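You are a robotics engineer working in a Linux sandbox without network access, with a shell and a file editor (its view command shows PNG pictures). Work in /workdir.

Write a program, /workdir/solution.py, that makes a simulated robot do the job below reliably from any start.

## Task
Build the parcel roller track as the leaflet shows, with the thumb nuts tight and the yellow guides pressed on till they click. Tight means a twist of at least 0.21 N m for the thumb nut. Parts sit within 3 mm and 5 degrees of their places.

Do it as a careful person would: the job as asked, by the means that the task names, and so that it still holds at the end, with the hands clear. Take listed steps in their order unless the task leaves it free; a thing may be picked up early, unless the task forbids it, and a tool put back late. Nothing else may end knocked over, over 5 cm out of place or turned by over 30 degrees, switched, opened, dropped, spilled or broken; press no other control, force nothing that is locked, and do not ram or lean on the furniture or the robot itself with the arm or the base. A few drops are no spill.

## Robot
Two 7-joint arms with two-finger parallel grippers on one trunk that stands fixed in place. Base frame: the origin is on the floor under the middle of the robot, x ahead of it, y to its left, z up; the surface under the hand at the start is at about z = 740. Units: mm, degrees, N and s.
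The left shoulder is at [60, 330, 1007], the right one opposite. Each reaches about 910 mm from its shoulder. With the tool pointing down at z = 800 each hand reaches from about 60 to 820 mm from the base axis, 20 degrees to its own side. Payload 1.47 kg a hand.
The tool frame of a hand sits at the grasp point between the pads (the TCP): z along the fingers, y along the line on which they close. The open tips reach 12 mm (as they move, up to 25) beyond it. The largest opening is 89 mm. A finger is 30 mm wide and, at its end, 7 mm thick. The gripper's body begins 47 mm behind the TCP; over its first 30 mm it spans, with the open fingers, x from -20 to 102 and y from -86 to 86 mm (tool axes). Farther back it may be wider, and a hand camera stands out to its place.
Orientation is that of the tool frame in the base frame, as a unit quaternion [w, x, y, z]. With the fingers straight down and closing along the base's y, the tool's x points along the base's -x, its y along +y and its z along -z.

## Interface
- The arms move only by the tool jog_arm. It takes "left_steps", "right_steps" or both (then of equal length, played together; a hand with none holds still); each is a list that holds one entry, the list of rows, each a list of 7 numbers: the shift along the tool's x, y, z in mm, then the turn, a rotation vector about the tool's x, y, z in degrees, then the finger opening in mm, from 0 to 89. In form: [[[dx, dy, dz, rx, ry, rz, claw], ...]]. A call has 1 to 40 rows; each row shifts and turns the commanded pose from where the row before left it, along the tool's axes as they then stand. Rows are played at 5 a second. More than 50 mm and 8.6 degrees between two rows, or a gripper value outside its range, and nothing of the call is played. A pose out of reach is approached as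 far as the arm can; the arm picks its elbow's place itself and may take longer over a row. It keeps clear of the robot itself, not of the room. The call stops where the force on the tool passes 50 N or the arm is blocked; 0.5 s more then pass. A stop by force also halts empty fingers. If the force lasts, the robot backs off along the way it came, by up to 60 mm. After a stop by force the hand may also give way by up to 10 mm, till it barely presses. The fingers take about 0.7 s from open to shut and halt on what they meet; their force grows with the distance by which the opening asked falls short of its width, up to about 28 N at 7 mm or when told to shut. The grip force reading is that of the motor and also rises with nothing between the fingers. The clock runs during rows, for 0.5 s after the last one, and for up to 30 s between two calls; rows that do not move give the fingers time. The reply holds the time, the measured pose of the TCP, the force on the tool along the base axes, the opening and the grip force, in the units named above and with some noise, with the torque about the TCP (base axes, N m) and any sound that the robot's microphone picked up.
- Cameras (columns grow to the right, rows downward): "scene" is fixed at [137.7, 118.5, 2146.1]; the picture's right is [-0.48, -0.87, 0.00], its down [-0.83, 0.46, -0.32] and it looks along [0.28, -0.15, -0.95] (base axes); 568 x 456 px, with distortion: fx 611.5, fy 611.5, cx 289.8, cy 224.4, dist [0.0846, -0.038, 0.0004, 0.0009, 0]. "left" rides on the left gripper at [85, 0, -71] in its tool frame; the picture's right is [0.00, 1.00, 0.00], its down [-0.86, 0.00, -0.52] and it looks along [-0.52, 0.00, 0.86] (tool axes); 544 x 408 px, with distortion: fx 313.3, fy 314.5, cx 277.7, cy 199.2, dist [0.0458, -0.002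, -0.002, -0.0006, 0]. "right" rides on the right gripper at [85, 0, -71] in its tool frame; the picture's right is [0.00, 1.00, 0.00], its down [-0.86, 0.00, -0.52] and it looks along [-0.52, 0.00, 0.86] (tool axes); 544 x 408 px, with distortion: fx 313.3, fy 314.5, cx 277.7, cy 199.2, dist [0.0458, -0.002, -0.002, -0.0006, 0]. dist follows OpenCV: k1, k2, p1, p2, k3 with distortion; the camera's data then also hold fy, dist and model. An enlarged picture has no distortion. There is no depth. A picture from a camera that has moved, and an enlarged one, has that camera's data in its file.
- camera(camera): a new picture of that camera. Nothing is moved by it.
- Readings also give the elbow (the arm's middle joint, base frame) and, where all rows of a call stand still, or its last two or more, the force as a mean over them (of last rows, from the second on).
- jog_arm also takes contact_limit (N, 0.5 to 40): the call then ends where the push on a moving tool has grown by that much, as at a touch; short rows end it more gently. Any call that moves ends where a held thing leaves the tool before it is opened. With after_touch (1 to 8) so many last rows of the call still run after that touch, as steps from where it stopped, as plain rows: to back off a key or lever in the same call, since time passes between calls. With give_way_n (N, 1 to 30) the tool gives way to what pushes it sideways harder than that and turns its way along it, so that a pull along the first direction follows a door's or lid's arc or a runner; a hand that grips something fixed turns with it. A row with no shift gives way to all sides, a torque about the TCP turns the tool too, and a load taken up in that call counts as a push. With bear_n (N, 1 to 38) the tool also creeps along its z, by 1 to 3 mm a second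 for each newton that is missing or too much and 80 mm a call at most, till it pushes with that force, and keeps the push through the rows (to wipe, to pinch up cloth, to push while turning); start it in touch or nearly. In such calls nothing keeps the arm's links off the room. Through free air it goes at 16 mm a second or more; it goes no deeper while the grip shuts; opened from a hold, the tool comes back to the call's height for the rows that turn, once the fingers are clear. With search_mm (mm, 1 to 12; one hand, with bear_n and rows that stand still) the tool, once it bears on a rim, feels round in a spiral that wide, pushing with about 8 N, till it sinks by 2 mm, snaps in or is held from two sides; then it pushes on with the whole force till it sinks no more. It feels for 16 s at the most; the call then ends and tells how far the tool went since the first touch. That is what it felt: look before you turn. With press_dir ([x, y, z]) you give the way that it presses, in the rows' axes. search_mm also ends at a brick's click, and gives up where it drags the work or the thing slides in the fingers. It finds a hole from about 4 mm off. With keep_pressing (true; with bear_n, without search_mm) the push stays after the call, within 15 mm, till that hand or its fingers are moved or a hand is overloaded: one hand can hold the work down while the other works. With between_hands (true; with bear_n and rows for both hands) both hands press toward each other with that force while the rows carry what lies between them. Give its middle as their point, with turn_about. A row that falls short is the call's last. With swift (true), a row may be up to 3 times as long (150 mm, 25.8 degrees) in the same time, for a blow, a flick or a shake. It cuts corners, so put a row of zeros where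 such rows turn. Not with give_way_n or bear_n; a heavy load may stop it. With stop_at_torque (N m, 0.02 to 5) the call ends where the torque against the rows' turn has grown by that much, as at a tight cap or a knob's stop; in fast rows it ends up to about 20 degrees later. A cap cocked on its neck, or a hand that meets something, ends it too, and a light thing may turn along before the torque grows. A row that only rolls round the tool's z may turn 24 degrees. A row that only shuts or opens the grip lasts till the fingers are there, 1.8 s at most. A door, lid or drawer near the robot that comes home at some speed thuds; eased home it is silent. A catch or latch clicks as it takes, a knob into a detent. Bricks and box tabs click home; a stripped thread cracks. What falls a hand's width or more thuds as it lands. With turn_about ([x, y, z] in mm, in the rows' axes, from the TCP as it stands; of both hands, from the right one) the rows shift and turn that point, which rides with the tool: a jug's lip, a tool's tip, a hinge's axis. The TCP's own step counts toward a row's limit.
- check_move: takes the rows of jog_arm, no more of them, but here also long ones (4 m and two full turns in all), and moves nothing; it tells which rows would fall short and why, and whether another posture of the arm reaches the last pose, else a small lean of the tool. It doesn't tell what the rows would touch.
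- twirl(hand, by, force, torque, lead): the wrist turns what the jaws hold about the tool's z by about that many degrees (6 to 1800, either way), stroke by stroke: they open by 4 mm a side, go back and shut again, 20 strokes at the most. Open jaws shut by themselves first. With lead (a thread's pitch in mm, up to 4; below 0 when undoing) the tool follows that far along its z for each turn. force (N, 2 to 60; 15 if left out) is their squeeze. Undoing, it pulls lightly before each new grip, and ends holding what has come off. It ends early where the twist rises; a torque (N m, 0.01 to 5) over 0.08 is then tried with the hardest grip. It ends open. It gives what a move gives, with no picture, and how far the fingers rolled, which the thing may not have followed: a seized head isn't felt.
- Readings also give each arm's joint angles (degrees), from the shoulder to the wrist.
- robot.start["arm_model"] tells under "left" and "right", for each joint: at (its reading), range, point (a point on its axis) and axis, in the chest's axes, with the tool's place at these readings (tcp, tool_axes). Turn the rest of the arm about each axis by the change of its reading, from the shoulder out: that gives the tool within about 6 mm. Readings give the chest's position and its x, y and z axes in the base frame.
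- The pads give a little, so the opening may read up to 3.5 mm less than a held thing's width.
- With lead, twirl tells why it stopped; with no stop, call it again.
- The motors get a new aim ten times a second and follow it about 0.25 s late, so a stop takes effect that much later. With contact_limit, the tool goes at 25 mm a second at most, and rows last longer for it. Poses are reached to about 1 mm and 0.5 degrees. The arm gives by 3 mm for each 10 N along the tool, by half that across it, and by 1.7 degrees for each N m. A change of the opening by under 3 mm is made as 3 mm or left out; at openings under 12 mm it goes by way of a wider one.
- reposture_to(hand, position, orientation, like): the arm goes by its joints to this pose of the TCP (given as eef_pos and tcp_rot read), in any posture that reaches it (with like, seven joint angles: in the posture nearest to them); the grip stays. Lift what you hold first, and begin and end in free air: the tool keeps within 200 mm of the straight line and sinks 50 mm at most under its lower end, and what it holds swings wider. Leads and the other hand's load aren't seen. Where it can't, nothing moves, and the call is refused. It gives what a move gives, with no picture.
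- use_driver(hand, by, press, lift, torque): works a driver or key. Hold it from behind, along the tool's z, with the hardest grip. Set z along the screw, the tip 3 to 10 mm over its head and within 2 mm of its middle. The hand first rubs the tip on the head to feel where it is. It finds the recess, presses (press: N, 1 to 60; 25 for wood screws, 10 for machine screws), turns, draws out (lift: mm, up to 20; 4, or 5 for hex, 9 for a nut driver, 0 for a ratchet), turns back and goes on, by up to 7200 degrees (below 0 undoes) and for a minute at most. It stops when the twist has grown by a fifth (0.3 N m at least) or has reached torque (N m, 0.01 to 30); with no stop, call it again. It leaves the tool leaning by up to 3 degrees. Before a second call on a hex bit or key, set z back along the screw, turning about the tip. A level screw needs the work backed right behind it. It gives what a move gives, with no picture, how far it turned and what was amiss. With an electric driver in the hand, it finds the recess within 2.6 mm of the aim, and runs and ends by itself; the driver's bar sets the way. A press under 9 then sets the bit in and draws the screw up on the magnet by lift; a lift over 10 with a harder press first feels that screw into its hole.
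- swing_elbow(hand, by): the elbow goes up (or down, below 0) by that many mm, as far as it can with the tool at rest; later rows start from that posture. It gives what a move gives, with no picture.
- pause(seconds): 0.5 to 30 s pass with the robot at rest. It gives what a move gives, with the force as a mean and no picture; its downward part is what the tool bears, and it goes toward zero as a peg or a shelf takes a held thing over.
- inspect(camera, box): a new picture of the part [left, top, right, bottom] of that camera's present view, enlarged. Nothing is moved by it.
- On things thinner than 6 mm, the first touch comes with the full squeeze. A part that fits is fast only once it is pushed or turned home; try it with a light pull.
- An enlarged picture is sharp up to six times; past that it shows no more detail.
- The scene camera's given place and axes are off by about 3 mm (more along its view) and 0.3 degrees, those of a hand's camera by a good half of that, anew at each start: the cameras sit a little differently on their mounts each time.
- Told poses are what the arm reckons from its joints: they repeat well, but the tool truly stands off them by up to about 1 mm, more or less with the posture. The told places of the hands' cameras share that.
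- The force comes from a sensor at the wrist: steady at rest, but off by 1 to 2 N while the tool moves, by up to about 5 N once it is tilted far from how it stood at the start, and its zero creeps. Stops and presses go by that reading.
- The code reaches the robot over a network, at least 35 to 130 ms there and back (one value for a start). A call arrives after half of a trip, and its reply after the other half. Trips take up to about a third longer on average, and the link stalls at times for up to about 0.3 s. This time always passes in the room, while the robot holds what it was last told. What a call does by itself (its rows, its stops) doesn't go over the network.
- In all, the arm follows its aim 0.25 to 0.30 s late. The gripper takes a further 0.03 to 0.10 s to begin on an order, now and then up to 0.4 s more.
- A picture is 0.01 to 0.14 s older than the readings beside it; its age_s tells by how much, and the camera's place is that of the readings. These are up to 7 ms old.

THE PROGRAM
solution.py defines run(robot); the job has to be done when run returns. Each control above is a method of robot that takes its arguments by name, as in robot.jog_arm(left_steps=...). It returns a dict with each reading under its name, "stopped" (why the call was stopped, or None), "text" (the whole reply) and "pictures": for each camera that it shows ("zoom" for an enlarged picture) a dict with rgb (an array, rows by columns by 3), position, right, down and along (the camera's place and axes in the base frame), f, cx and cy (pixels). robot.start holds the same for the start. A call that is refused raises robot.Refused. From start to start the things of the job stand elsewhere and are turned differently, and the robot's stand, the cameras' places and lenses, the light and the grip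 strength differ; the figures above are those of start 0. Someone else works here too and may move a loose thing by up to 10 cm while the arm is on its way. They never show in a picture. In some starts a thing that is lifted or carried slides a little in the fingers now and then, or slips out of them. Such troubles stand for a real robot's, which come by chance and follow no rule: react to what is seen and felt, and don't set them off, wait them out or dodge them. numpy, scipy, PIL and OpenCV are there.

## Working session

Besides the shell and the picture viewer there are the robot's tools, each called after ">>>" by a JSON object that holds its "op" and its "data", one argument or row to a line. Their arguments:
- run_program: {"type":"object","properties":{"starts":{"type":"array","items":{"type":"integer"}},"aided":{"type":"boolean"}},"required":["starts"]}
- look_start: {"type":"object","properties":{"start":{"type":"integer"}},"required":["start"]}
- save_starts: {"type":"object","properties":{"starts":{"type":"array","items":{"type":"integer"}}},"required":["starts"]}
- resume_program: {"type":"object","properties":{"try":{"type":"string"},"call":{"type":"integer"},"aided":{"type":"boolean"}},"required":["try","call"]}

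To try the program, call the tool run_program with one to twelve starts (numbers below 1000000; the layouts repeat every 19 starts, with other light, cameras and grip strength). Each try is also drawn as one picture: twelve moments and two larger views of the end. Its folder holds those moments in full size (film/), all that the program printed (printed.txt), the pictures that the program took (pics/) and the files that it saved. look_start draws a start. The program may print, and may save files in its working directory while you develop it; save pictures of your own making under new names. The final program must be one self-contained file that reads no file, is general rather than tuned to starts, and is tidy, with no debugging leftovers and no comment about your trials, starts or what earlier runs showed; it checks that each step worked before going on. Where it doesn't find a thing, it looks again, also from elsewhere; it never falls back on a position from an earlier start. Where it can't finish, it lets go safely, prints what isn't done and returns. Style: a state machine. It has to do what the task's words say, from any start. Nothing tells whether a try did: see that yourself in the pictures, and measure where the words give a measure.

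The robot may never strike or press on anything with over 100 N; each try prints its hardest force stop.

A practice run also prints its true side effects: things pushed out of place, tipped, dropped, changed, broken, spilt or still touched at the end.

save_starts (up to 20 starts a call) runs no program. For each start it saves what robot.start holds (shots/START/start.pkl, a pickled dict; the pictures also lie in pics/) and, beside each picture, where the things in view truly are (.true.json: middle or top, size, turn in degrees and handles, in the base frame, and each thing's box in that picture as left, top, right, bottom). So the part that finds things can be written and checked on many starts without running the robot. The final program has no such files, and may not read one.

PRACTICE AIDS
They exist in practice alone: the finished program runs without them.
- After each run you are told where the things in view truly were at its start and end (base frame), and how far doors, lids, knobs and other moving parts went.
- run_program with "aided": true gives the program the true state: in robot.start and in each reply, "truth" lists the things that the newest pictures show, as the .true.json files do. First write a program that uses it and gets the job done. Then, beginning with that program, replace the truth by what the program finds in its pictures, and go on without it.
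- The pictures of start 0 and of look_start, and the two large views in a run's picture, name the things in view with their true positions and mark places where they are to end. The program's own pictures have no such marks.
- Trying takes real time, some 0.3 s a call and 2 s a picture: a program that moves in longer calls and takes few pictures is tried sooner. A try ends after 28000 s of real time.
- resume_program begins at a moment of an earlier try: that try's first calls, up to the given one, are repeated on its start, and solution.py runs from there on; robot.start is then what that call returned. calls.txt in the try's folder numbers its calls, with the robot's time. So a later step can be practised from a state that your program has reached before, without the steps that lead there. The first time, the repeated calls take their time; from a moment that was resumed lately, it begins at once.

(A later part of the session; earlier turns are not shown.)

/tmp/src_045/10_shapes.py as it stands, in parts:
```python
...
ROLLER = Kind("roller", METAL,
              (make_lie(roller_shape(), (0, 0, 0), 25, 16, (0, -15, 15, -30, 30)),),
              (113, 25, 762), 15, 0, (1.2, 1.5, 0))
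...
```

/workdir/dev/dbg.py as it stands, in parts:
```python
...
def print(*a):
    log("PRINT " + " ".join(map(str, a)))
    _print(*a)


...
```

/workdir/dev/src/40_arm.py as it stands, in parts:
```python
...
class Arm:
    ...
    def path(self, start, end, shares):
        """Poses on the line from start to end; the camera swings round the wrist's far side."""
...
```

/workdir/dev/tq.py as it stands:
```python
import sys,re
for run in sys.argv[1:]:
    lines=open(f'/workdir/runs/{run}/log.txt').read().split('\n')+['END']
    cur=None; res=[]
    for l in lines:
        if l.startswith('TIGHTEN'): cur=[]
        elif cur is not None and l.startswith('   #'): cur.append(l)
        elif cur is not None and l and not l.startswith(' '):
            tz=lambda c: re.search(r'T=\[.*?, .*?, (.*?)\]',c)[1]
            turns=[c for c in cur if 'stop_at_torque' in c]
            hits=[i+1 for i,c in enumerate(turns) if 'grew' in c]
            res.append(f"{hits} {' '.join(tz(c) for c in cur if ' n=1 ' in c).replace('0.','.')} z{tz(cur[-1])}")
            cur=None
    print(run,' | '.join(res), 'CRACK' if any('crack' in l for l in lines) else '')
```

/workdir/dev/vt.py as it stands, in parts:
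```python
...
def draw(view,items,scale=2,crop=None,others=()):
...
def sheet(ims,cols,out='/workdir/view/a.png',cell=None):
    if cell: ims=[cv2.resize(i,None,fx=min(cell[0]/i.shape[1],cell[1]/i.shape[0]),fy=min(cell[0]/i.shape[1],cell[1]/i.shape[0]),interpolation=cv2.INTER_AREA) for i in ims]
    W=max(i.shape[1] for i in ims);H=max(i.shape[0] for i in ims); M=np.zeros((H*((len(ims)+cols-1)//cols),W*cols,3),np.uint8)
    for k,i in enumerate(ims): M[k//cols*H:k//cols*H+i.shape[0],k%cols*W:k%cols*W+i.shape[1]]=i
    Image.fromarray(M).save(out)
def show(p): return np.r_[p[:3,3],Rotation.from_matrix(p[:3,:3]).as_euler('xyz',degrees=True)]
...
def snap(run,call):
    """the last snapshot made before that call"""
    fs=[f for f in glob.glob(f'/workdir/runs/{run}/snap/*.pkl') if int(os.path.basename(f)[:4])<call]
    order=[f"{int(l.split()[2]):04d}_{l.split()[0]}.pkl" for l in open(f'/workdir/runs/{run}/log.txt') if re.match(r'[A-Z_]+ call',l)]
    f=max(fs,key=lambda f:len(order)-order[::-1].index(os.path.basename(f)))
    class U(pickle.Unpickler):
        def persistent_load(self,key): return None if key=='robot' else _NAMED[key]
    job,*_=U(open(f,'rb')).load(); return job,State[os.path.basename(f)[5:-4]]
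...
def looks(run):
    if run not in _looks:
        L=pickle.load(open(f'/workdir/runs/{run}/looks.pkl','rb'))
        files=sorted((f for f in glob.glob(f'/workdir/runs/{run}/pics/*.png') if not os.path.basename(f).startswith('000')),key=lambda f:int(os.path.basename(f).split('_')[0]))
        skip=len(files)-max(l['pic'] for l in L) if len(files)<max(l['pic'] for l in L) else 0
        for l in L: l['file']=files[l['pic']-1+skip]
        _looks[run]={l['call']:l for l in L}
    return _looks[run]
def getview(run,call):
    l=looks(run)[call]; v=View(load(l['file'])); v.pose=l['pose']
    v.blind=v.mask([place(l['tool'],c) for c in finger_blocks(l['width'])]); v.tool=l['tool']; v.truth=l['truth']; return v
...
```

```bash
cd /workdir; python dev/tq.py $(ls runs | grep ^045_) | sed 's/ z[-0-9.]*//g' | awk '{n=split($0,a,"|"); s=$1; for(i=1;i<=n;i++){m=split(a[i],b," "); s=s" "b[m]} print s}'; awk '/slot 14 side guide/{f=1} f' runs/045_start190001/log.txt | sed 's/ T=\[[^]]*\]//; s/stopped in row.*asked.*measured one/TOUCH/; s/jog_arm //' | cut -c1-190 | head -95
```

```text
045_start190001 .36 .41 .34 .33
045_start190006 .34 .37 .39 .37
045_start190007 .38 .34 .42 .39
045_start190008 .4 .32 .39 .39
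045_start190009 .41 .43 .41 .4
045_start190010 .37 .39 .36 .44
045_start190011 .42 .36 .5 .52
045_start190012 .43 .38 .37 .37
045_start190013 .36 .38 .39 .34
045_start190014 .47 .36 .48 .53
045_start190015 .35 .35 .42 .38
045_start190016 .41 .37 .4 .37
LOOK call 577 t=1087 cpu=106 slot 14 side guide
  plan PLACE right cost 26.1 open 22 tool-in-part [-84.8, 0.0, 25.7, 180.0, -30.0, 0.0] grip [696.6, -352.5, 785.2, -180.0, -30.0, -0.3] goal [797.8, 29.8, 796.7, -12.0, -0.0, 90.1] slack 19
   #578 t=1092.1 l n=9  p=[496.8, 132.2, 960.4] F=[-0.6, 0.3, -0.1] w=88.5  
   #579 t=1094.3 reposture_to l n=0  p=[259.1, 520.2, 1000.2] F=[-0.6, 0.4, 0.1] w=88.5  
   #580 t=1095.9 reposture_to r n=0  p=[541.3, -335.6, 959.7] F=[-0.3, 0.0, -0.1] w=88.9  
   #581 t=1099.2 r n=9  p=[768.8, -339.9, 916.6] F=[-0.4, -0.2, -0.4] w=88.9  
   #582 camera right
  closely side guide lie 0 match 0.83/62 [782.0, -353.4, 759.5, 0.0, 0.0, -0.4] from [782.0, -353.4, 759.5, 0.0, 0.0, -0.4]
APPROACH call 582 t=1099 cpu=107 slot 14 side guide
  plan PLACE right cost 25.6 open 22 tool-in-part [-84.8, 0.0, 25.7, 180.0, -30.0, 0.0] grip [697.2, -352.9, 785.2, -180.0, -30.0, -0.4] goal [797.8, 29.8, 796.7, -12.0, -0.0, 90.1] slack 18
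   #583 t=1102.6 r n=9  p=[697.0, -352.6, 837.6] F=[0.1, -0.1, 0.5] w=21.7  
   #584 camera right
  closely side guide lie 0 match 0.78/100 [781.8, -353.1, 759.5, -0.0, -0.0, -0.5] from [781.7, -352.8, 759.5, 0.0, 0.0, -0.4]
GRIP call 584 t=1103 cpu=107 slot 14 side guide
   #585 t=1104.1 r n=3  p=[697.6, -353.0, 801.7] F=[0.2, -0.1, 0.1] w=21.7  
   #586 t=1105.9 r n=5 {'contact_limit': 4.0} p=[697.2, -352.4, 786.6] F=[1.2, 0.3, 1.4] w=21.7  
   #587 t=1107.1 r n=2  p=[697.2, -352.1, 787.1] F=[0.0, 0.8, 3.3] w=13.6  
   #588 t=1108.5 r n=4 {'contact_limit': np.float64(10.3)} p=[697.0, -353.1, 797.4] F=[0.5, 0.1, -1.0] w=13.6  
PLACE call 588 t=1108 cpu=107 slot 14 side guide
   #589 t=1114.1 r n=23  p=[792.2, -54.8, 845.9] F=[0.2, 0.0, -0.8] w=13.6  
   #590 camera right
  held [0.75] change [0.0, -0.5, -0.0, 0.0, -0.0, -0.1] pose [798.4, 29.8, 818.9, -12.1, 0.1, 90.0]
  track match 0.46/241 change [-0.09, -0.19, 0.34, -0.0, -0.0, 0.23] bed [733.7, 29.0, 756.4, -0.0, 0.0, -89.7]
   #591 t=1115.6 r n=3  p=[791.6, -54.5, 831.9] F=[0.3, 0.0, -0.8] w=13.6  
   #592 t=1117.4 r n=9 {'contact_limit': 3.0} p=[791.7, -54.4, 825.8] F=[0.2, 0.3, -0.8] w=14.0 stopped in row 6 (right hand): the force on the tool changed by as much as was asked; the comm
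   #593 t=1118.5 r n=3  p=[792.0, -54.7, 825.0] F=[1.6, 1.7, 2.4] w=14.0  
   #594 t=1119.7 r n=3  p=[792.4, -55.4, 824.4] F=[2.2, 1.1, 2.1] w=14.0  
   #595 t=1120.9 r n=3  p=[792.7, -55.8, 823.9] F=[1.1, -0.5, 7.0] w=14.0  
   #596 t=1122.1 r n=3  p=[792.9, -55.9, 822.8] F=[-0.6, -0.2, 5.9] w=14.3  
   #597 t=1123.4 r n=3  p=[793.1, -56.3, 822.4] F=[-1.2, -2.5, 8.5] w=14.3  
   #598 t=1124.4 r n=2  p=[792.8, -57.6, 822.5] F=[1.0, -0.1, -0.2] w=14.0  
   #599 t=1125.6 r n=2  p=[793.0, -56.8, 822.9] F=[0.4, 0.2, -0.4] w=19.6  
CHECK call 599 t=1126 cpu=108 slot 14 side guide
   #600 t=1129.2 r n=14  p=[753.0, 7.2, 864.3] F=[0.0, 0.0, -0.3] w=88.9  
   #601 camera right
  track match 0.55/448 change [0.2, 0.1, 0.25, 0.0, 0.0, -0.16] bed [733.8, 28.8, 756.7, 0.0, 0.0, -89.9]
  laid side guide match 0.64/68 off-home [3.1, -0.8, 1.0, -0.0, 0.1, -0.0] misfit [3.9 1.  0.1]
PRINT The side guide is not in its place; it is taken again.
CHOOSE call 601 t=1129 cpu=109 slot 14 side guide
LOOK call 601 t=1129 cpu=109 slot 14 side guide
  plan PLACE left cost 29.9 open 34 tool-in-part [-61.7, 0.0, 21.9, 180.0, 20.0, 180.0] grip [792.7, 87.5, 818.5, 167.3, 19.4, 85.8] goal [797.9, 29.8, 797.3, 10.5, 0.0, -89.9] slack 10,5
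   #602 t=1132.9 r n=12  p=[491.5, -120.6, 960.4] F=[-0.2, 0.2, -0.1] w=88.9  
   #603 t=1134.9 reposture_to r n=0  p=[258.8, -520.3, 1000.2] F=[-0.5, -0.2, 0.0] w=88.9  
   #604 t=1137.5 reposture_to l n=0  p=[499.4, 138.1, 960.4] F=[-0.8, 0.6, -0.1] w=88.5  
   #605 t=1139.9 l n=9  p=[744.3, 30.7, 903.3] F=[-1.0, 0.3, 0.4] w=88.5  
   #606 camera left
  closely side guide lie 0 match 0.76/65 [798.9, 23.8, 795.9, -1.2, 2.6, -89.9] from [798.8, 23.6, 796.0, -1.1, 2.8, -89.9]
APPROACH call 606 t=1140 cpu=111 slot 14 side guide
  plan PLACE left cost 30.6 open 34 tool-in-part [-81.7, 0.0, 23.1, 180.0, 20.0, 180.0] grip [792.6, 104.4, 822.1, 168.7, 17.0, 86.3] goal [797.9, 29.8, 797.3, 10.5, 0.0, -89.9] slack 8,9
   #607 t=1147.0 l n=16  p=[792.6, 105.1, 874.5] F=[-1.0, 0.5, 0.2] w=34.3  
   #608 camera left
CHOOSE call 608 t=1147 cpu=112 slot 14 side guide
LOOK call 608 t=1147 cpu=112 slot 14 side guide
  plan PLACE left cost 33.6 open 34 tool-in-part [-81.7, 0.0, 23.1, 180.0, 20.0, 180.0] grip [792.6, 104.4, 822.1, 168.7, 17.0, 86.3] goal [797.9, 29.8, 797.3, 10.5, 0.0, -89.9] slack 8,9
   #609 t=1151.3 l n=16  p=[744.2, 27.3, 901.7] F=[-0.8, 0.4, 0.4] w=88.9  
   #610 camera left
  closely side guide lie 0 match 0.75/65 [799.0, 26.0, 797.5, -0.0, 0.0, -90.1] from [799.1, 24.1, 795.9, -1.1, 2.4, -89.9]
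APPROACH call 610 t=1151 cpu=114 slot 14 side guide
  plan PLACE left cost 32.4 open 34 tool-in-part [-61.7, 0.0, 21.9, 180.0, 20.0, 180.0] grip [792.8, 87.7, 818.6, 167.3, 19.5, 85.6] goal [797.9, 29.8, 797.3, 10.5, 0.0, -89.9] slack 10,5
   #611 t=1157.5 l n=16  p=[793.1, 86.8, 870.3] F=[-1.3, 0.6, 0.5] w=33.6  
   #612 camera left
  closely side guide lie 0 match 0.58/122 [798.9, 28.0, 796.0, -0.9, -0.7, -90.0] from [798.6, 27.9, 797.5, -0.0, 0.0, -89.9]
GRIP call 612 t=1158 cpu=115 slot 14 side guide
   #613 t=1159.6 l n=4  p=[793.0, 90.3, 832.5] F=[-1.4, 0.5, 0.5] w=33.6  
   #614 t=1161.2 l n=5 {'contact_limit': 4.0} p=[792.7, 89.4, 816.7] F=[-1.3, 0.6, 0.5] w=33.6  
   #615 t=1162.6 l n=2  p=[793.1, 89.6, 817.9] F=[-1.7, 0.6, 2.5] w=13.6  
   #616 t=1164.0 l n=4 {'contact_limit': np.float64(9.5)} p=[792.8, 89.4, 828.3] F=[-1.4, 0.6, -0.3] w=13.6  
PLACE call 616 t=1164 cpu=115 slot 14 side guide
   #617 t=1166.0 l n=7  p=[794.1, 91.4, 841.0] F=[-1.0, 0.2, -0.2] w=13.6  
   #618 camera left
  held [0.23] change [0.8, -1.3, -0.0, -0.0, -0.0, -0.6] pose [796.9, 29.4, 817.8, 10.5, 0.3, -90.7]
  track match 0.42/312 change [-0.73, -0.02, -1.03, 0.0, -0.0, -0.05] bed [733.8, 29.5, 755.6, 0.0, 0.0, -89.9]
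   #619 t=1167.7 l n=3  p=[794.3, 92.2, 827.6] F=[-1.3, 0.4, 0.1] w=13.6  
   #620 t=1169.3 l n=9 {'contact_limit': 3.0} p=[794.7, 91.9, 823.1] F=[-1.3, 0.4, 0.7] w=13.6 stopped in row 5 (left hand): the force on the tool changed by as much as was asked; the comman
   #621 t=1170.5 l n=3  p=[795.2, 92.2, 823.2] F=[-2.1, 0.9, 3.6] w=13.6  
   #622 t=1171.7 l n=3  p=[795.4, 92.5, 823.1] F=[-1.6, -0.1, 5.9] w=13.6  
   #623 t=1172.9 l n=3  p=[795.4, 92.5, 823.1] F=[-2.9, 1.6, 7.3] w=13.6  
   #624 t=1174.0 l n=3  p=[795.4, 92.5, 823.1] F=[-3.4, 1.9, 8.6] w=13.6  
   #625 t=1175.2 l n=3  p=[795.5, 92.5, 823.1] F=[-4.5, 1.8, 10.8] w=13.6  
   #626 t=1176.4 l n=3  p=[795.4, 92.6, 823.1] F=[-1.8, 0.6, 1.0] w=13.6  
   #627 t=1177.6 l n=2  p=[795.7, 92.5, 823.2] F=[-1.4, 0.4, 0.2] w=19.6  
CHECK call 627 t=1178 cpu=115 slot 14 side guide
   #628 t=1182.2 l n=19  p=[745.4, 33.6, 902.5] F=[-1.1, 0.4, 0.3] w=88.9  
   #629 camera left
  track match 0.59/598 change [0.43, -0.32, 0.46, 0.0, 0.0, -0.08] bed [733.5, 29.1, 756.1, 0.0, 0.0, -90.0]
  laid side guide match 0.40/65 off-home [-3.7, 3.0, 1.3, -0.0, -0.0, 1.2] misfit [4.5 1.3 1.2]
PRINT The side guide is not in its place; it is taken again.
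CHOOSE call 629 t=1182 cpu=116 slot 14 side guide
LOOK call 629 t=1182 cpu=116 slot 14 side guide
  plan PLACE left cost 33.0 open 34 tool-in-part [-81.7, -0.0, 23.1, 180.0, 20.0, 180.0] grip [794.2, 114.4, 819.3, 167.3, 19.6, 86.9] goal [797.6, 30.0, 796.7, 10.5, 0.0, -90.0] slack 16,10
   #630 t=1184.8 l n=2  p=[748.2, 36.5, 903.3] F=[-1.2, 0.2, 0.2] w=88.9  
   #631 camera left
  closely side guide lie 0 match 0.70/65 [802.1, 30.0, 800.6, -0.0, 0.0, -88.9] from [801.7, 29.9, 800.5, -2.4, 0.1, -88.8]
APPROACH call 631 t=1185 cpu=118 slot 14 side guide
  plan PLACE left cost 32.4 open 34 tool-in-part [-61.7, 0.0, 21.9, 180.0, 20.0, 180.0] grip [794.5, 91.6, 821.8, 167.3, 19.5, 86.8] goal [797.6, 30.0, 796.7, 10.5, 0.0, -90.0] slack 11,5
```

>>> {"op": "run_program", "data": {
  "starts": [381,438,457,476,495,514,533,552,571,590]
}}

```text
start 381: the program ran to its end; ended at 1258 s after 659 calls; force stops 0; side effects: none; picture: runs/046_start381/film.png
truly, at the start (base frame, mm): notched rail middle [685.0, -205.0, 766.0], turned 0.0 degrees; notched rail middle [685.0, -265.0, 766.0], turned 0.0 degrees; steel roller middle [773.0, 270.0, 761.0], turned -90.0 degrees; steel roller middle [597.0, 270.0, 761.0], turned -90.0 degrees; steel roller middle [773.0, 328.0, 761.0], turned -90.0 degrees; steel roller middle [597.0, 328.0, 761.0], turned -90.0 degrees; steel roller middle [773.0, 386.0, 761.0], turned -90.0 degrees; steel roller middle [597.0, 386.0, 761.0], turned -90.0 degrees; steel roller middle [773.0, 444.0, 761.0], turned -90.0 degrees; end stop middle [570.0, -110.0, 780.0], turned -90.0 degrees; side guide middle [685.0, -325.0, 759.0], turned 0.0 degrees; side guide middle [782.0, -353.0, 759.0], turned 180.0 degrees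; thumb nut middle [586.0, 34.0, 767.0], turned 4.0 degrees; thumb nut middle [496.0, -87.0, 758.0], turned -170.0 degrees; thumb nut middle [528.0, 48.0, 767.0], turned 173.0 degrees; thumb nut middle [510.0, -17.0, 767.0], turned -161.0 degrees
truly, at the end (base frame, mm): notched rail middle [799.0, 31.0, 773.0], turned -90.0 degrees; notched rail middle [668.0, 30.0, 773.0], turned 90.0 degrees; steel roller middle [733.0, -83.0, 778.0], turned -90.0 degrees; steel roller middle [733.0, -46.0, 778.0], turned -90.0 degrees; steel roller middle [735.0, -8.0, 778.0], turned -90.0 degrees; steel roller middle [734.0, 30.0, 778.0], turned -90.0 degrees; steel roller middle [733.0, 68.0, 778.0], turned -90.0 degrees; steel roller middle [734.0, 106.0, 778.0], turned -90.0 degrees; steel roller middle [734.0, 144.0, 778.0], turned -90.0 degrees; end stop middle [735.0, -121.0, 787.0], turned -90.0 degrees; side guide middle [668.0, 30.0, 796.0], turned -90.0 degrees; side guide middle [799.0, 31.0, 796.0], turned -90.0 degrees; thumb nut middle [799.0, 182.0, 778.0], turned -20.0 degrees; thumb nut middle [668.0, -122.0, 778.0], turned 159.0 degrees; thumb nut middle [667.0, 182.0, 778.0], turned 155.0 degrees; thumb nut middle [800.0, -122.0, 778.0], turned 164.0 degrees
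t=1258 calls=659 pics=106 cpu=88 troubles=0 done=xxxxxxxxxxxxxxxx []

start 438: the program ran to its end; ended at 1373 s after 795 calls; force stops 0; side effects: none; picture: runs/046_start438/film.png
truly, at the start (base frame, mm): notched rail middle [685.0, -205.0, 766.0], turned 0.0 degrees; notched rail middle [685.0, -265.0, 766.0], turned 0.0 degrees; steel roller middle [773.0, 270.0, 761.0], turned -90.0 degrees; steel roller middle [597.0, 270.0, 761.0], turned -90.0 degrees; steel roller middle [773.0, 328.0, 761.0], turned -90.0 degrees; steel roller middle [597.0, 328.0, 761.0], turned -90.0 degrees; steel roller middle [773.0, 386.0, 761.0], turned -90.0 degrees; steel roller middle [597.0, 386.0, 761.0], turned -90.0 degrees; steel roller middle [773.0, 444.0, 761.0], turned -90.0 degrees; end stop middle [570.0, -110.0, 780.0], turned -90.0 degrees; side guide middle [685.0, -325.0, 759.0], turned 0.0 degrees; side guide middle [782.0, -353.0, 759.0], turned 180.0 degrees; thumb nut middle [586.0, 34.0, 767.0], turned 4.0 degrees; thumb nut middle [496.0, -87.0, 758.0], turned -170.0 degrees; thumb nut middle [528.0, 48.0, 767.0], turned 173.0 degrees; thumb nut middle [510.0, -17.0, 767.0], turned -161.0 degrees
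truly, at the end (base frame, mm): notched rail middle [801.0, 31.0, 773.0], turned -90.0 degrees; notched rail middle [669.0, 31.0, 773.0], turned 90.0 degrees; steel roller middle [736.0, -84.0, 778.0], turned -90.0 degrees; steel roller middle [734.0, -46.0, 778.0], turned -90.0 degrees; steel roller middle [736.0, -8.0, 778.0], turned -90.0 degrees; steel roller middle [736.0, 30.0, 778.0], turned -90.0 degrees; steel roller middle [734.0, 68.0, 778.0], turned -90.0 degrees; steel roller middle [735.0, 106.0, 778.0], turned -90.0 degrees; steel roller middle [736.0, 145.0, 778.0], turned -90.0 degrees; end stop middle [736.0, -122.0, 787.0], turned -90.0 degrees; side guide middle [669.0, 31.0, 796.0], turned -90.0 degrees; side guide middle [801.0, 31.0, 796.0], turned -90.0 degrees; thumb nut middle [801.0, 182.0, 778.0], turned -26.0 degrees; thumb nut middle [669.0, -122.0, 778.0], turned 156.0 degrees; thumb nut middle [669.0, 182.0, 778.0], turned 158.0 degrees; thumb nut middle [801.0, -122.0, 778.0], turned 172.0 degrees
Trouble in PLACE: the left arm stopped: stopped in row 4 (left hand): the held thing left the tool; the commanded pose is now the measured one
t=1373 calls=795 pics=173 cpu=106 troubles=1 done=xxxxxxxxxxxxxxxx []

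start 457: the program ran to its end; ended at 1238 s after 671 calls; force stops 0; side effects: none; picture: runs/046_start457/film.png
truly, at the start (base frame, mm): notched rail middle [685.0, -205.0, 766.0], turned 0.0 degrees; notched rail middle [685.0, -265.0, 766.0], turned 0.0 degrees; steel roller middle [773.0, 270.0, 761.0], turned -90.0 degrees; steel roller middle [597.0, 270.0, 761.0], turned -90.0 degrees; steel roller middle [773.0, 328.0, 761.0], turned -90.0 degrees; steel roller middle [597.0, 328.0, 761.0], turned -90.0 degrees; steel roller middle [773.0, 386.0, 761.0], turned -90.0 degrees; steel roller middle [597.0, 386.0, 761.0], turned -90.0 degrees; steel roller middle [773.0, 444.0, 761.0], turned -90.0 degrees; end stop middle [570.0, -110.0, 780.0], turned -90.0 degrees; side guide middle [685.0, -325.0, 759.0], turned 0.0 degrees; side guide middle [782.0, -353.0, 759.0], turned 180.0 degrees; thumb nut middle [586.0, 34.0, 767.0], turned 4.0 degrees; thumb nut middle [496.0, -87.0, 758.0], turned -170.0 degrees; thumb nut middle [528.0, 48.0, 767.0], turned 173.0 degrees; thumb nut middle [510.0, -17.0, 767.0], turned -161.0 degrees
truly, at the end (base frame, mm): notched rail middle [800.0, 30.0, 773.0], turned -90.0 degrees; notched rail middle [669.0, 30.0, 773.0], turned 90.0 degrees; steel roller middle [734.0, -84.0, 778.0], turned -90.0 degrees; steel roller middle [734.0, -46.0, 778.0], turned -90.0 degrees; steel roller middle [734.0, -8.0, 778.0], turned -90.0 degrees; steel roller middle [734.0, 30.0, 778.0], turned -90.0 degrees; steel roller middle [734.0, 68.0, 778.0], turned -90.0 degrees; steel roller middle [734.0, 106.0, 778.0], turned -90.0 degrees; steel roller middle [734.0, 144.0, 778.0], turned -90.0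 degrees; end stop middle [735.0, -122.0, 787.0], turned -90.0 degrees; side guide middle [669.0, 30.0, 796.0], turned -90.0 degrees; side guide middle [800.0, 30.0, 796.0], turned -90.0 degrees; thumb nut middle [800.0, 182.0, 778.0], turned -25.0 degrees; thumb nut middle [668.0, -122.0, 778.0], turned 160.0 degrees; thumb nut middle [668.0, 182.0, 778.0], turned 157.0 degrees; thumb nut middle [800.0, -122.0, 778.0], turned 116.0 degrees
t=1238 calls=671 pics=108 cpu=90 troubles=0 done=xxxxxxxxxxxxxxxx []

start 476: the program ran to its end; ended at 1347 s after 772 calls; force stops 0; side effects: none; picture: runs/046_start476/film.png
truly, at the start (base frame, mm): notched rail middle [685.0, -205.0, 766.0], turned 0.0 degrees; notched rail middle [685.0, -265.0, 766.0], turned 0.0 degrees; steel roller middle [773.0, 270.0, 761.0], turned -90.0 degrees; steel roller middle [597.0, 270.0, 761.0], turned -90.0 degrees; steel roller middle [773.0, 328.0, 761.0], turned -90.0 degrees; steel roller middle [597.0, 328.0, 761.0], turned -90.0 degrees; steel roller middle [773.0, 386.0, 761.0], turned -90.0 degrees; steel roller middle [597.0, 386.0, 761.0], turned -90.0 degrees; steel roller middle [773.0, 444.0, 761.0], turned -90.0 degrees; end stop middle [570.0, -110.0, 780.0], turned -90.0 degrees; side guide middle [685.0, -325.0, 759.0], turned 0.0 degrees; side guide middle [782.0, -353.0, 759.0], turned 180.0 degrees; thumb nut middle [586.0, 34.0, 767.0], turned 4.0 degrees; thumb nut middle [496.0, -87.0, 758.0], turned -170.0 degrees; thumb nut middle [528.0, 48.0, 767.0], turned 173.0 degrees; thumb nut middle [510.0, -17.0, 767.0], turned -161.0 degrees
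truly, at the end (base frame, mm): notched rail middle [801.0, 31.0, 773.0], turned -90.0 degrees; notched rail middle [669.0, 31.0, 773.0], turned 90.0 degrees; steel roller middle [734.0, -83.0, 778.0], turned -90.0 degrees; steel roller middle [734.0, -45.0, 778.0], turned -90.0 degrees; steel roller middle [736.0, -7.0, 778.0], turned -90.0 degrees; steel roller middle [735.0, 31.0, 778.0], turned -90.0 degrees; steel roller middle [735.0, 69.0, 778.0], turned -90.0 degrees; steel roller middle [735.0, 107.0, 778.0], turned -90.0 degrees; steel roller middle [735.0, 145.0, 778.0], turned -90.0 degrees; end stop middle [735.0, -121.0, 787.0], turned -90.0 degrees; side guide middle [669.0, 31.0, 796.0], turned -90.0 degrees; side guide middle [801.0, 31.0, 796.0], turned -90.0 degrees; thumb nut middle [801.0, 182.0, 778.0], turned -17.0 degrees; thumb nut middle [669.0, -121.0, 778.0], turned 160.0 degrees; thumb nut middle [669.0, 183.0, 778.0], turned 157.0 degrees; thumb nut middle [801.0, -122.0, 778.0], turned -171.0 degrees
Trouble in PLACE: the right arm stopped: stopped in row 6 (right hand): the held thing left the tool; the commanded pose is now the measured one
t=1347 calls=772 pics=157 cpu=101 troubles=1 done=xxxxxxxxxxxxxxxx []

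start 495: the program ran to its end; ended at 1816 s after 1143 calls; force stops 0; side effects: none; picture: runs/046_start495/film.png
truly, at the start (base frame, mm): notched rail middle [685.0, -205.0, 766.0], turned 0.0 degrees; notched rail middle [685.0, -265.0, 766.0], turned 0.0 degrees; steel roller middle [773.0, 270.0, 761.0], turned -90.0 degrees; steel roller middle [597.0, 270.0, 761.0], turned -90.0 degrees; steel roller middle [773.0, 328.0, 761.0], turned -90.0 degrees; steel roller middle [597.0, 328.0, 761.0], turned -90.0 degrees; steel roller middle [773.0, 386.0, 761.0], turned -90.0 degrees; steel roller middle [597.0, 386.0, 761.0], turned -90.0 degrees; steel roller middle [773.0, 444.0, 761.0], turned -90.0 degrees; end stop middle [570.0, -110.0, 780.0], turned -90.0 degrees; side guide middle [685.0, -325.0, 759.0], turned 0.0 degrees; side guide middle [782.0, -353.0, 759.0], turned 180.0 degrees; thumb nut middle [586.0, 34.0, 767.0], turned 4.0 degrees; thumb nut middle [496.0, -87.0, 758.0], turned -170.0 degrees; thumb nut middle [528.0, 48.0, 767.0], turned 173.0 degrees; thumb nut middle [510.0, -17.0, 767.0], turned -161.0 degrees
truly, at the end (base frame, mm): notched rail middle [800.0, 31.0, 773.0], turned -90.0 degrees; notched rail middle [669.0, 30.0, 773.0], turned 90.0 degrees; steel roller middle [757.0, 300.0, 762.0], turned 87.0 degrees; steel roller middle [734.0, -83.0, 778.0], turned -90.0 degrees; steel roller middle [773.0, 328.0, 761.0], turned -90.0 degrees; steel roller middle [734.0, -45.0, 778.0], turned -90.0 degrees; steel roller middle [735.0, -8.0, 778.0], turned -90.0 degrees; steel roller middle [734.0, 31.0, 778.0], turned -90.0 degrees; steel roller middle [734.0, 68.0, 778.0], turned -90.0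 degrees; end stop middle [570.0, -110.0, 780.0], turned -90.0 degrees; side guide middle [685.0, -325.0, 759.0], turned 0.0 degrees; side guide middle [782.0, -353.0, 759.0], turned 180.0 degrees; thumb nut middle [800.0, 182.0, 778.0], turned -24.0 degrees; thumb nut middle [668.0, -122.0, 778.0], turned 159.0 degrees; thumb nut middle [668.0, 182.0, 778.0], turned 156.0 degrees; thumb nut middle [800.0, -122.0, 778.0], turned 164.0 degrees
Trouble in PLACE: the left arm stopped: stopped in row 5 (left hand): the held thing left the tool; the commanded pose is now the measured one
Trouble in APPROACH: no hand can get at the roller
Trouble in APPROACH: no hand can get at the roller
Trouble in APPROACH: no hand can get at the roller
Trouble in APPROACH: no hand can get at the roller
Trouble in APPROACH: no hand can get at the roller
Trouble in APPROACH: no hand can get at the roller
Trouble in APPROACH: no hand can get at the roller
Trouble in APPROACH: no hand can get at the roller
Trouble in APPROACH: no hand can get at the roller
Trouble in APPROACH: no hand can get at the roller
Trouble in APPROACH: no hand can get at the roller
Trouble in APPROACH: no hand can get at the roller
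Trouble in APPROACH: no hand can get at the roller
Trouble in APPROACH: no hand can get at the roller
t=1816 calls=1143 pics=495 cpu=385 troubles=15 done=xxxxxxxxxxx..... []

start 514: the program ran to its end; ended at 1237 s after 658 calls; force stops 0; side effects: none; picture: runs/046_start514/film.png
truly, at the start (base frame, mm): notched rail middle [685.0, -205.0, 766.0], turned 0.0 degrees; notched rail middle [685.0, -265.0, 766.0], turned 0.0 degrees; steel roller middle [773.0, 270.0, 761.0], turned -90.0 degrees; steel roller middle [597.0, 270.0, 761.0], turned -90.0 degrees; steel roller middle [773.0, 328.0, 761.0], turned -90.0 degrees; steel roller middle [597.0, 328.0, 761.0], turned -90.0 degrees; steel roller middle [773.0, 386.0, 761.0], turned -90.0 degrees; steel roller middle [597.0, 386.0, 761.0], turned -90.0 degrees; steel roller middle [773.0, 444.0, 761.0], turned -90.0 degrees; end stop middle [570.0, -110.0, 780.0], turned -90.0 degrees; side guide middle [685.0, -325.0, 759.0], turned 0.0 degrees; side guide middle [782.0, -353.0, 759.0], turned 180.0 degrees; thumb nut middle [586.0, 34.0, 767.0], turned 4.0 degrees; thumb nut middle [496.0, -87.0, 758.0], turned -170.0 degrees; thumb nut middle [528.0, 48.0, 767.0], turned 173.0 degrees; thumb nut middle [510.0, -17.0, 767.0], turned -161.0 degrees
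truly, at the end (base frame, mm): notched rail middle [800.0, 31.0, 773.0], turned -90.0 degrees; notched rail middle [669.0, 30.0, 773.0], turned 90.0 degrees; steel roller middle [736.0, -84.0, 778.0], turned -89.0 degrees; steel roller middle [735.0, -45.0, 778.0], turned -89.0 degrees; steel roller middle [735.0, -8.0, 778.0], turned -89.0 degrees; steel roller middle [735.0, 30.0, 778.0], turned -89.0 degrees; steel roller middle [734.0, 68.0, 778.0], turned -89.0 degrees; steel roller middle [734.0, 106.0, 778.0], turned -89.0 degrees; steel roller middle [734.0, 145.0, 778.0], turned -90.0 degrees; end stop middle [736.0, -121.0, 787.0], turned -90.0 degrees; side guide middle [669.0, 30.0, 796.0], turned -90.0 degrees; side guide middle [800.0, 31.0, 796.0], turned -90.0 degrees; thumb nut middle [800.0, 183.0, 778.0], turned -24.0 degrees; thumb nut middle [669.0, -122.0, 778.0], turned 112.0 degrees; thumb nut middle [668.0, 182.0, 778.0], turned 158.0 degrees; thumb nut middle [801.0, -121.0, 778.0], turned -169.0 degrees
t=1237 calls=658 pics=106 cpu=87 troubles=0 done=xxxxxxxxxxxxxxxx []

start 533: the program ran to its end; ended at 1260 s after 706 calls; force stops 0; side effects: none; picture: runs/046_start533/film.png
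truly, at the start (base frame, mm): notched rail middle [685.0, -205.0, 766.0], turned 0.0 degrees; notched rail middle [685.0, -265.0, 766.0], turned 0.0 degrees; steel roller middle [773.0, 270.0, 761.0], turned -90.0 degrees; steel roller middle [597.0, 270.0, 761.0], turned -90.0 degrees; steel roller middle [773.0, 328.0, 761.0], turned -90.0 degrees; steel roller middle [597.0, 328.0, 761.0], turned -90.0 degrees; steel roller middle [773.0, 386.0, 761.0], turned -90.0 degrees; steel roller middle [597.0, 386.0, 761.0], turned -90.0 degrees; steel roller middle [773.0, 444.0, 761.0], turned -90.0 degrees; end stop middle [570.0, -110.0, 780.0], turned -90.0 degrees; side guide middle [685.0, -325.0, 759.0], turned 0.0 degrees; side guide middle [782.0, -353.0, 759.0], turned 180.0 degrees; thumb nut middle [586.0, 34.0, 767.0], turned 4.0 degrees; thumb nut middle [496.0, -87.0, 758.0], turned -170.0 degrees; thumb nut middle [528.0, 48.0, 767.0], turned 173.0 degrees; thumb nut middle [510.0, -17.0, 767.0], turned -161.0 degrees
truly, at the end (base frame, mm): notched rail middle [799.0, 31.0, 773.0], turned -90.0 degrees; notched rail middle [668.0, 31.0, 773.0], turned 90.0 degrees; steel roller middle [733.0, -83.0, 778.0], turned -90.0 degrees; steel roller middle [733.0, -45.0, 778.0], turned -90.0 degrees; steel roller middle [734.0, -8.0, 778.0], turned -90.0 degrees; steel roller middle [734.0, 30.0, 778.0], turned -90.0 degrees; steel roller middle [733.0, 68.0, 778.0], turned -90.0 degrees; steel roller middle [734.0, 106.0, 778.0], turned -90.0 degrees; steel roller middle [734.0, 145.0, 778.0], turned -90.0 degrees; end stop middle [734.0, -121.0, 787.0], turned -90.0 degrees; side guide middle [668.0, 31.0, 796.0], turned -90.0 degrees; side guide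 middle [799.0, 31.0, 796.0], turned -90.0 degrees; thumb nut middle [800.0, 182.0, 778.0], turned -24.0 degrees; thumb nut middle [668.0, -122.0, 778.0], turned 160.0 degrees; thumb nut middle [668.0, 182.0, 778.0], turned 158.0 degrees; thumb nut middle [800.0, -122.0, 778.0], turned 161.0 degrees
Trouble in GRIP: the fingers shut to 0.0 mm on the side guide
t=1260 calls=706 pics=130 cpu=95 troubles=1 done=xxxxxxxxxxxxxxxx []

start 552: the program ran to its end; ended at 1214 s after 668 calls; force stops 0; side effects: none; picture: runs/046_start552/film.png
truly, at the start (base frame, mm): notched rail middle [685.0, -205.0, 766.0], turned 0.0 degrees; notched rail middle [685.0, -265.0, 766.0], turned 0.0 degrees; steel roller middle [773.0, 270.0, 761.0], turned -90.0 degrees; steel roller middle [597.0, 270.0, 761.0], turned -90.0 degrees; steel roller middle [773.0, 328.0, 761.0], turned -90.0 degrees; steel roller middle [597.0, 328.0, 761.0], turned -90.0 degrees; steel roller middle [773.0, 386.0, 761.0], turned -90.0 degrees; steel roller middle [597.0, 386.0, 761.0], turned -90.0 degrees; steel roller middle [773.0, 444.0, 761.0], turned -90.0 degrees; end stop middle [570.0, -110.0, 780.0], turned -90.0 degrees; side guide middle [685.0, -325.0, 759.0], turned 0.0 degrees; side guide middle [782.0, -353.0, 759.0], turned 180.0 degrees; thumb nut middle [586.0, 34.0, 767.0], turned 4.0 degrees; thumb nut middle [496.0, -87.0, 758.0], turned -170.0 degrees; thumb nut middle [528.0, 48.0, 767.0], turned 173.0 degrees; thumb nut middle [510.0, -17.0, 767.0], turned -161.0 degrees
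truly, at the end (base frame, mm): notched rail middle [800.0, 31.0, 773.0], turned -90.0 degrees; notched rail middle [669.0, 31.0, 773.0], turned 90.0 degrees; steel roller middle [735.0, -83.0, 778.0], turned -90.0 degrees; steel roller middle [735.0, -45.0, 778.0], turned -90.0 degrees; steel roller middle [735.0, -7.0, 778.0], turned -90.0 degrees; steel roller middle [735.0, 31.0, 778.0], turned -90.0 degrees; steel roller middle [734.0, 69.0, 778.0], turned -90.0 degrees; steel roller middle [735.0, 107.0, 778.0], turned -90.0 degrees; steel roller middle [735.0, 145.0, 778.0], turned -90.0 degrees; end stop middle [736.0, -121.0, 787.0], turned -90.0 degrees; side guide middle [669.0, 31.0, 796.0], turned -90.0 degrees; side guide middle [800.0, 31.0, 796.0], turned -90.0 degrees; thumb nut middle [801.0, 183.0, 778.0], turned -20.0 degrees; thumb nut middle [669.0, -122.0, 778.0], turned 160.0 degrees; thumb nut middle [669.0, 182.0, 778.0], turned 157.0 degrees; thumb nut middle [801.0, -121.0, 778.0], turned 162.0 degrees
t=1214 calls=668 pics=108 cpu=91 troubles=0 done=xxxxxxxxxxxxxxxx []

start 571: the program ran to its end; ended at 1251 s after 654 calls; force stops 0; side effects: none; picture: runs/046_start571/film.png
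truly, at the start (base frame, mm): notched rail middle [685.0, -205.0, 766.0], turned 0.0 degrees; notched rail middle [685.0, -265.0, 766.0], turned 0.0 degrees; steel roller middle [773.0, 270.0, 761.0], turned -90.0 degrees; steel roller middle [597.0, 270.0, 761.0], turned -90.0 degrees; steel roller middle [773.0, 328.0, 761.0], turned -90.0 degrees; steel roller middle [597.0, 328.0, 761.0], turned -90.0 degrees; steel roller middle [773.0, 386.0, 761.0], turned -90.0 degrees; steel roller middle [597.0, 386.0, 761.0], turned -90.0 degrees; steel roller middle [773.0, 444.0, 761.0], turned -90.0 degrees; end stop middle [570.0, -110.0, 780.0], turned -90.0 degrees; side guide middle [685.0, -325.0, 759.0], turned 0.0 degrees; side guide middle [782.0, -353.0, 759.0], turned 180.0 degrees; thumb nut middle [586.0, 34.0, 767.0], turned 4.0 degrees; thumb nut middle [496.0, -87.0, 758.0], turned -170.0 degrees; thumb nut middle [528.0, 48.0, 767.0], turned 173.0 degrees; thumb nut middle [510.0, -17.0, 767.0], turned -161.0 degrees
truly, at the end (base frame, mm): notched rail middle [800.0, 32.0, 773.0], turned -90.0 degrees; notched rail middle [669.0, 31.0, 773.0], turned 90.0 degrees; steel roller middle [735.0, -83.0, 778.0], turned -90.0 degrees; steel roller middle [734.0, -45.0, 778.0], turned -90.0 degrees; steel roller middle [734.0, -7.0, 778.0], turned -90.0 degrees; steel roller middle [735.0, 31.0, 778.0], turned -90.0 degrees; steel roller middle [735.0, 70.0, 778.0], turned -90.0 degrees; steel roller middle [735.0, 107.0, 778.0], turned -90.0 degrees; steel roller middle [735.0, 145.0, 778.0], turned -90.0 degrees; end stop middle [736.0, -121.0, 787.0], turned -90.0 degrees; side guide middle [669.0, 31.0, 796.0], turned -90.0 degrees; side guide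 middle [800.0, 32.0, 796.0], turned -90.0 degrees; thumb nut middle [800.0, 183.0, 778.0], turned -17.0 degrees; thumb nut middle [669.0, -122.0, 778.0], turned 158.0 degrees; thumb nut middle [668.0, 182.0, 778.0], turned 156.0 degrees; thumb nut middle [801.0, -121.0, 778.0], turned 162.0 degrees
t=1251 calls=654 pics=106 cpu=86 troubles=0 done=xxxxxxxxxxxxxxxx []

start 590: the program ran to its end; ended at 1664 s after 1073 calls; force stops 0; side effects: none; picture: runs/046_start590/film.png
truly, at the start (base frame, mm): notched rail middle [685.0, -205.0, 766.0], turned 0.0 degrees; notched rail middle [685.0, -265.0, 766.0], turned 0.0 degrees; steel roller middle [773.0, 270.0, 761.0], turned -90.0 degrees; steel roller middle [597.0, 270.0, 761.0], turned -90.0 degrees; steel roller middle [773.0, 328.0, 761.0], turned -90.0 degrees; steel roller middle [597.0, 328.0, 761.0], turned -90.0 degrees; steel roller middle [773.0, 386.0, 761.0], turned -90.0 degrees; steel roller middle [597.0, 386.0, 761.0], turned -90.0 degrees; steel roller middle [773.0, 444.0, 761.0], turned -90.0 degrees; end stop middle [570.0, -110.0, 780.0], turned -90.0 degrees; side guide middle [685.0, -325.0, 759.0], turned 0.0 degrees; side guide middle [782.0, -353.0, 759.0], turned 180.0 degrees; thumb nut middle [586.0, 34.0, 767.0], turned 4.0 degrees; thumb nut middle [496.0, -87.0, 758.0], turned -170.0 degrees; thumb nut middle [528.0, 48.0, 767.0], turned 173.0 degrees; thumb nut middle [510.0, -17.0, 767.0], turned -161.0 degrees
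truly, at the end (base frame, mm): notched rail middle [801.0, 32.0, 773.0], turned -90.0 degrees; notched rail middle [670.0, 31.0, 773.0], turned 90.0 degrees; steel roller middle [735.0, -83.0, 778.0], turned -90.0 degrees; steel roller middle [735.0, -45.0, 778.0], turned -90.0 degrees; steel roller middle [735.0, -7.0, 778.0], turned 90.0 degrees; steel roller middle [736.0, 31.0, 778.0], turned -90.0 degrees; steel roller middle [735.0, 69.0, 778.0], turned -90.0 degrees; steel roller middle [736.0, 107.0, 778.0], turned 90.0 degrees; steel roller middle [735.0, 145.0, 778.0], turned -90.0 degrees; end stop middle [736.0, -121.0, 787.0], turned -90.0 degrees; side guide middle [670.0, 31.0, 796.0], turned -90.0 degrees; side guide middle [801.0, 32.0, 796.0], turned -90.0 degrees; thumb nut middle [801.0, 183.0, 778.0], turned -28.0 degrees; thumb nut middle [670.0, -122.0, 778.0], turned 160.0 degrees; thumb nut middle [669.0, 182.0, 778.0], turned 157.0 degrees; thumb nut middle [802.0, -121.0, 778.0], turned 165.0 degrees
Trouble in PLACE: the left arm stopped: stopped in row 6 (left hand): the held thing left the tool; the commanded pose is now the measured one
Trouble in PLACE: the left arm stopped: stopped in row 5 (left hand): the held thing left the tool; the commanded pose is now the measured one
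Trouble in PLACE: the left arm stopped: stopped in row 13 (left hand): the held thing left the tool; the commanded pose is now the measured one
Trouble in GRIP: the fingers shut to 6.1 mm on the roller
Trouble in PLACE: the left arm stopped: stopped in row 9 (left hand): the held thing left the tool; the commanded pose is now the measured one
t=1664 calls=1073 pics=383 cpu=187 troubles=5 done=xxxxxxxxxxxxxxxx []
```

```bash
cd /workdir; grep -n "PRINT\|^APPROACH\|^CHECK_BED" runs/046_start495/log.txt | sed -n '12,22p' | cut -c1-120; cat > /tmp/q.py <<'E'
import sys; sys.path.insert(0,'/workdir/dev')
from vt import *
run='046_start495'
L=looks(run); calls=sorted(L)[-3:]; print(calls)
ims=[]
for c in calls[-2:]:
    v=getview(run,c); job,st=snap(run,c+1)
    print(st,[ (p.kind.name,show(p.pose)) for p in job.table.loose if p.kind is ROLLER])
    ims.append(draw(v,[(p.lie.shape,p.pose) for p in job.table.loose if p.kind is ROLLER],scale=1.2))
sheet(ims,2)
E
python /tmp/q.py
```

```text
667:APPROACH call 547 t=988 cpu=87 slot 8 roller
669:PRINT Trouble in APPROACH: no hand can get at the roller
675:CHECK_BED call 550 t=1000 cpu=93 slot 8 roller
722:APPROACH call 606 t=1057 cpu=116 slot 8 roller
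724:PRINT Trouble in APPROACH: no hand can get at the roller
730:CHECK_BED call 609 t=1068 cpu=120 slot 8 roller
777:APPROACH call 665 t=1113 cpu=132 slot 8 roller
806:APPROACH call 680 t=1139 cpu=133 slot 9 roller
836:APPROACH call 696 t=1166 cpu=135 slot 10 roller
865:APPROACH call 711 t=1192 cpu=138 slot 11 roller
894:APPROACH call 726 t=1220 cpu=143 slot 12 roller
[1082, 1111, 1117]
State.RECOVER [('roller', array([773.66, 327.71, 761.55,  -0.  ,   0.  ,   0.19])), ('roller', array([759.55, 301.24, 761.55,  -0.  ,  -0.  ,  -2.61]))]
State.SURVEY [('roller', array([773.66, 327.71, 761.55,  -0.  ,   0.  ,   0.19])), ('roller', array([759.55, 301.24, 761.55,  -0.  ,  -0.  ,  -2.61]))]
```

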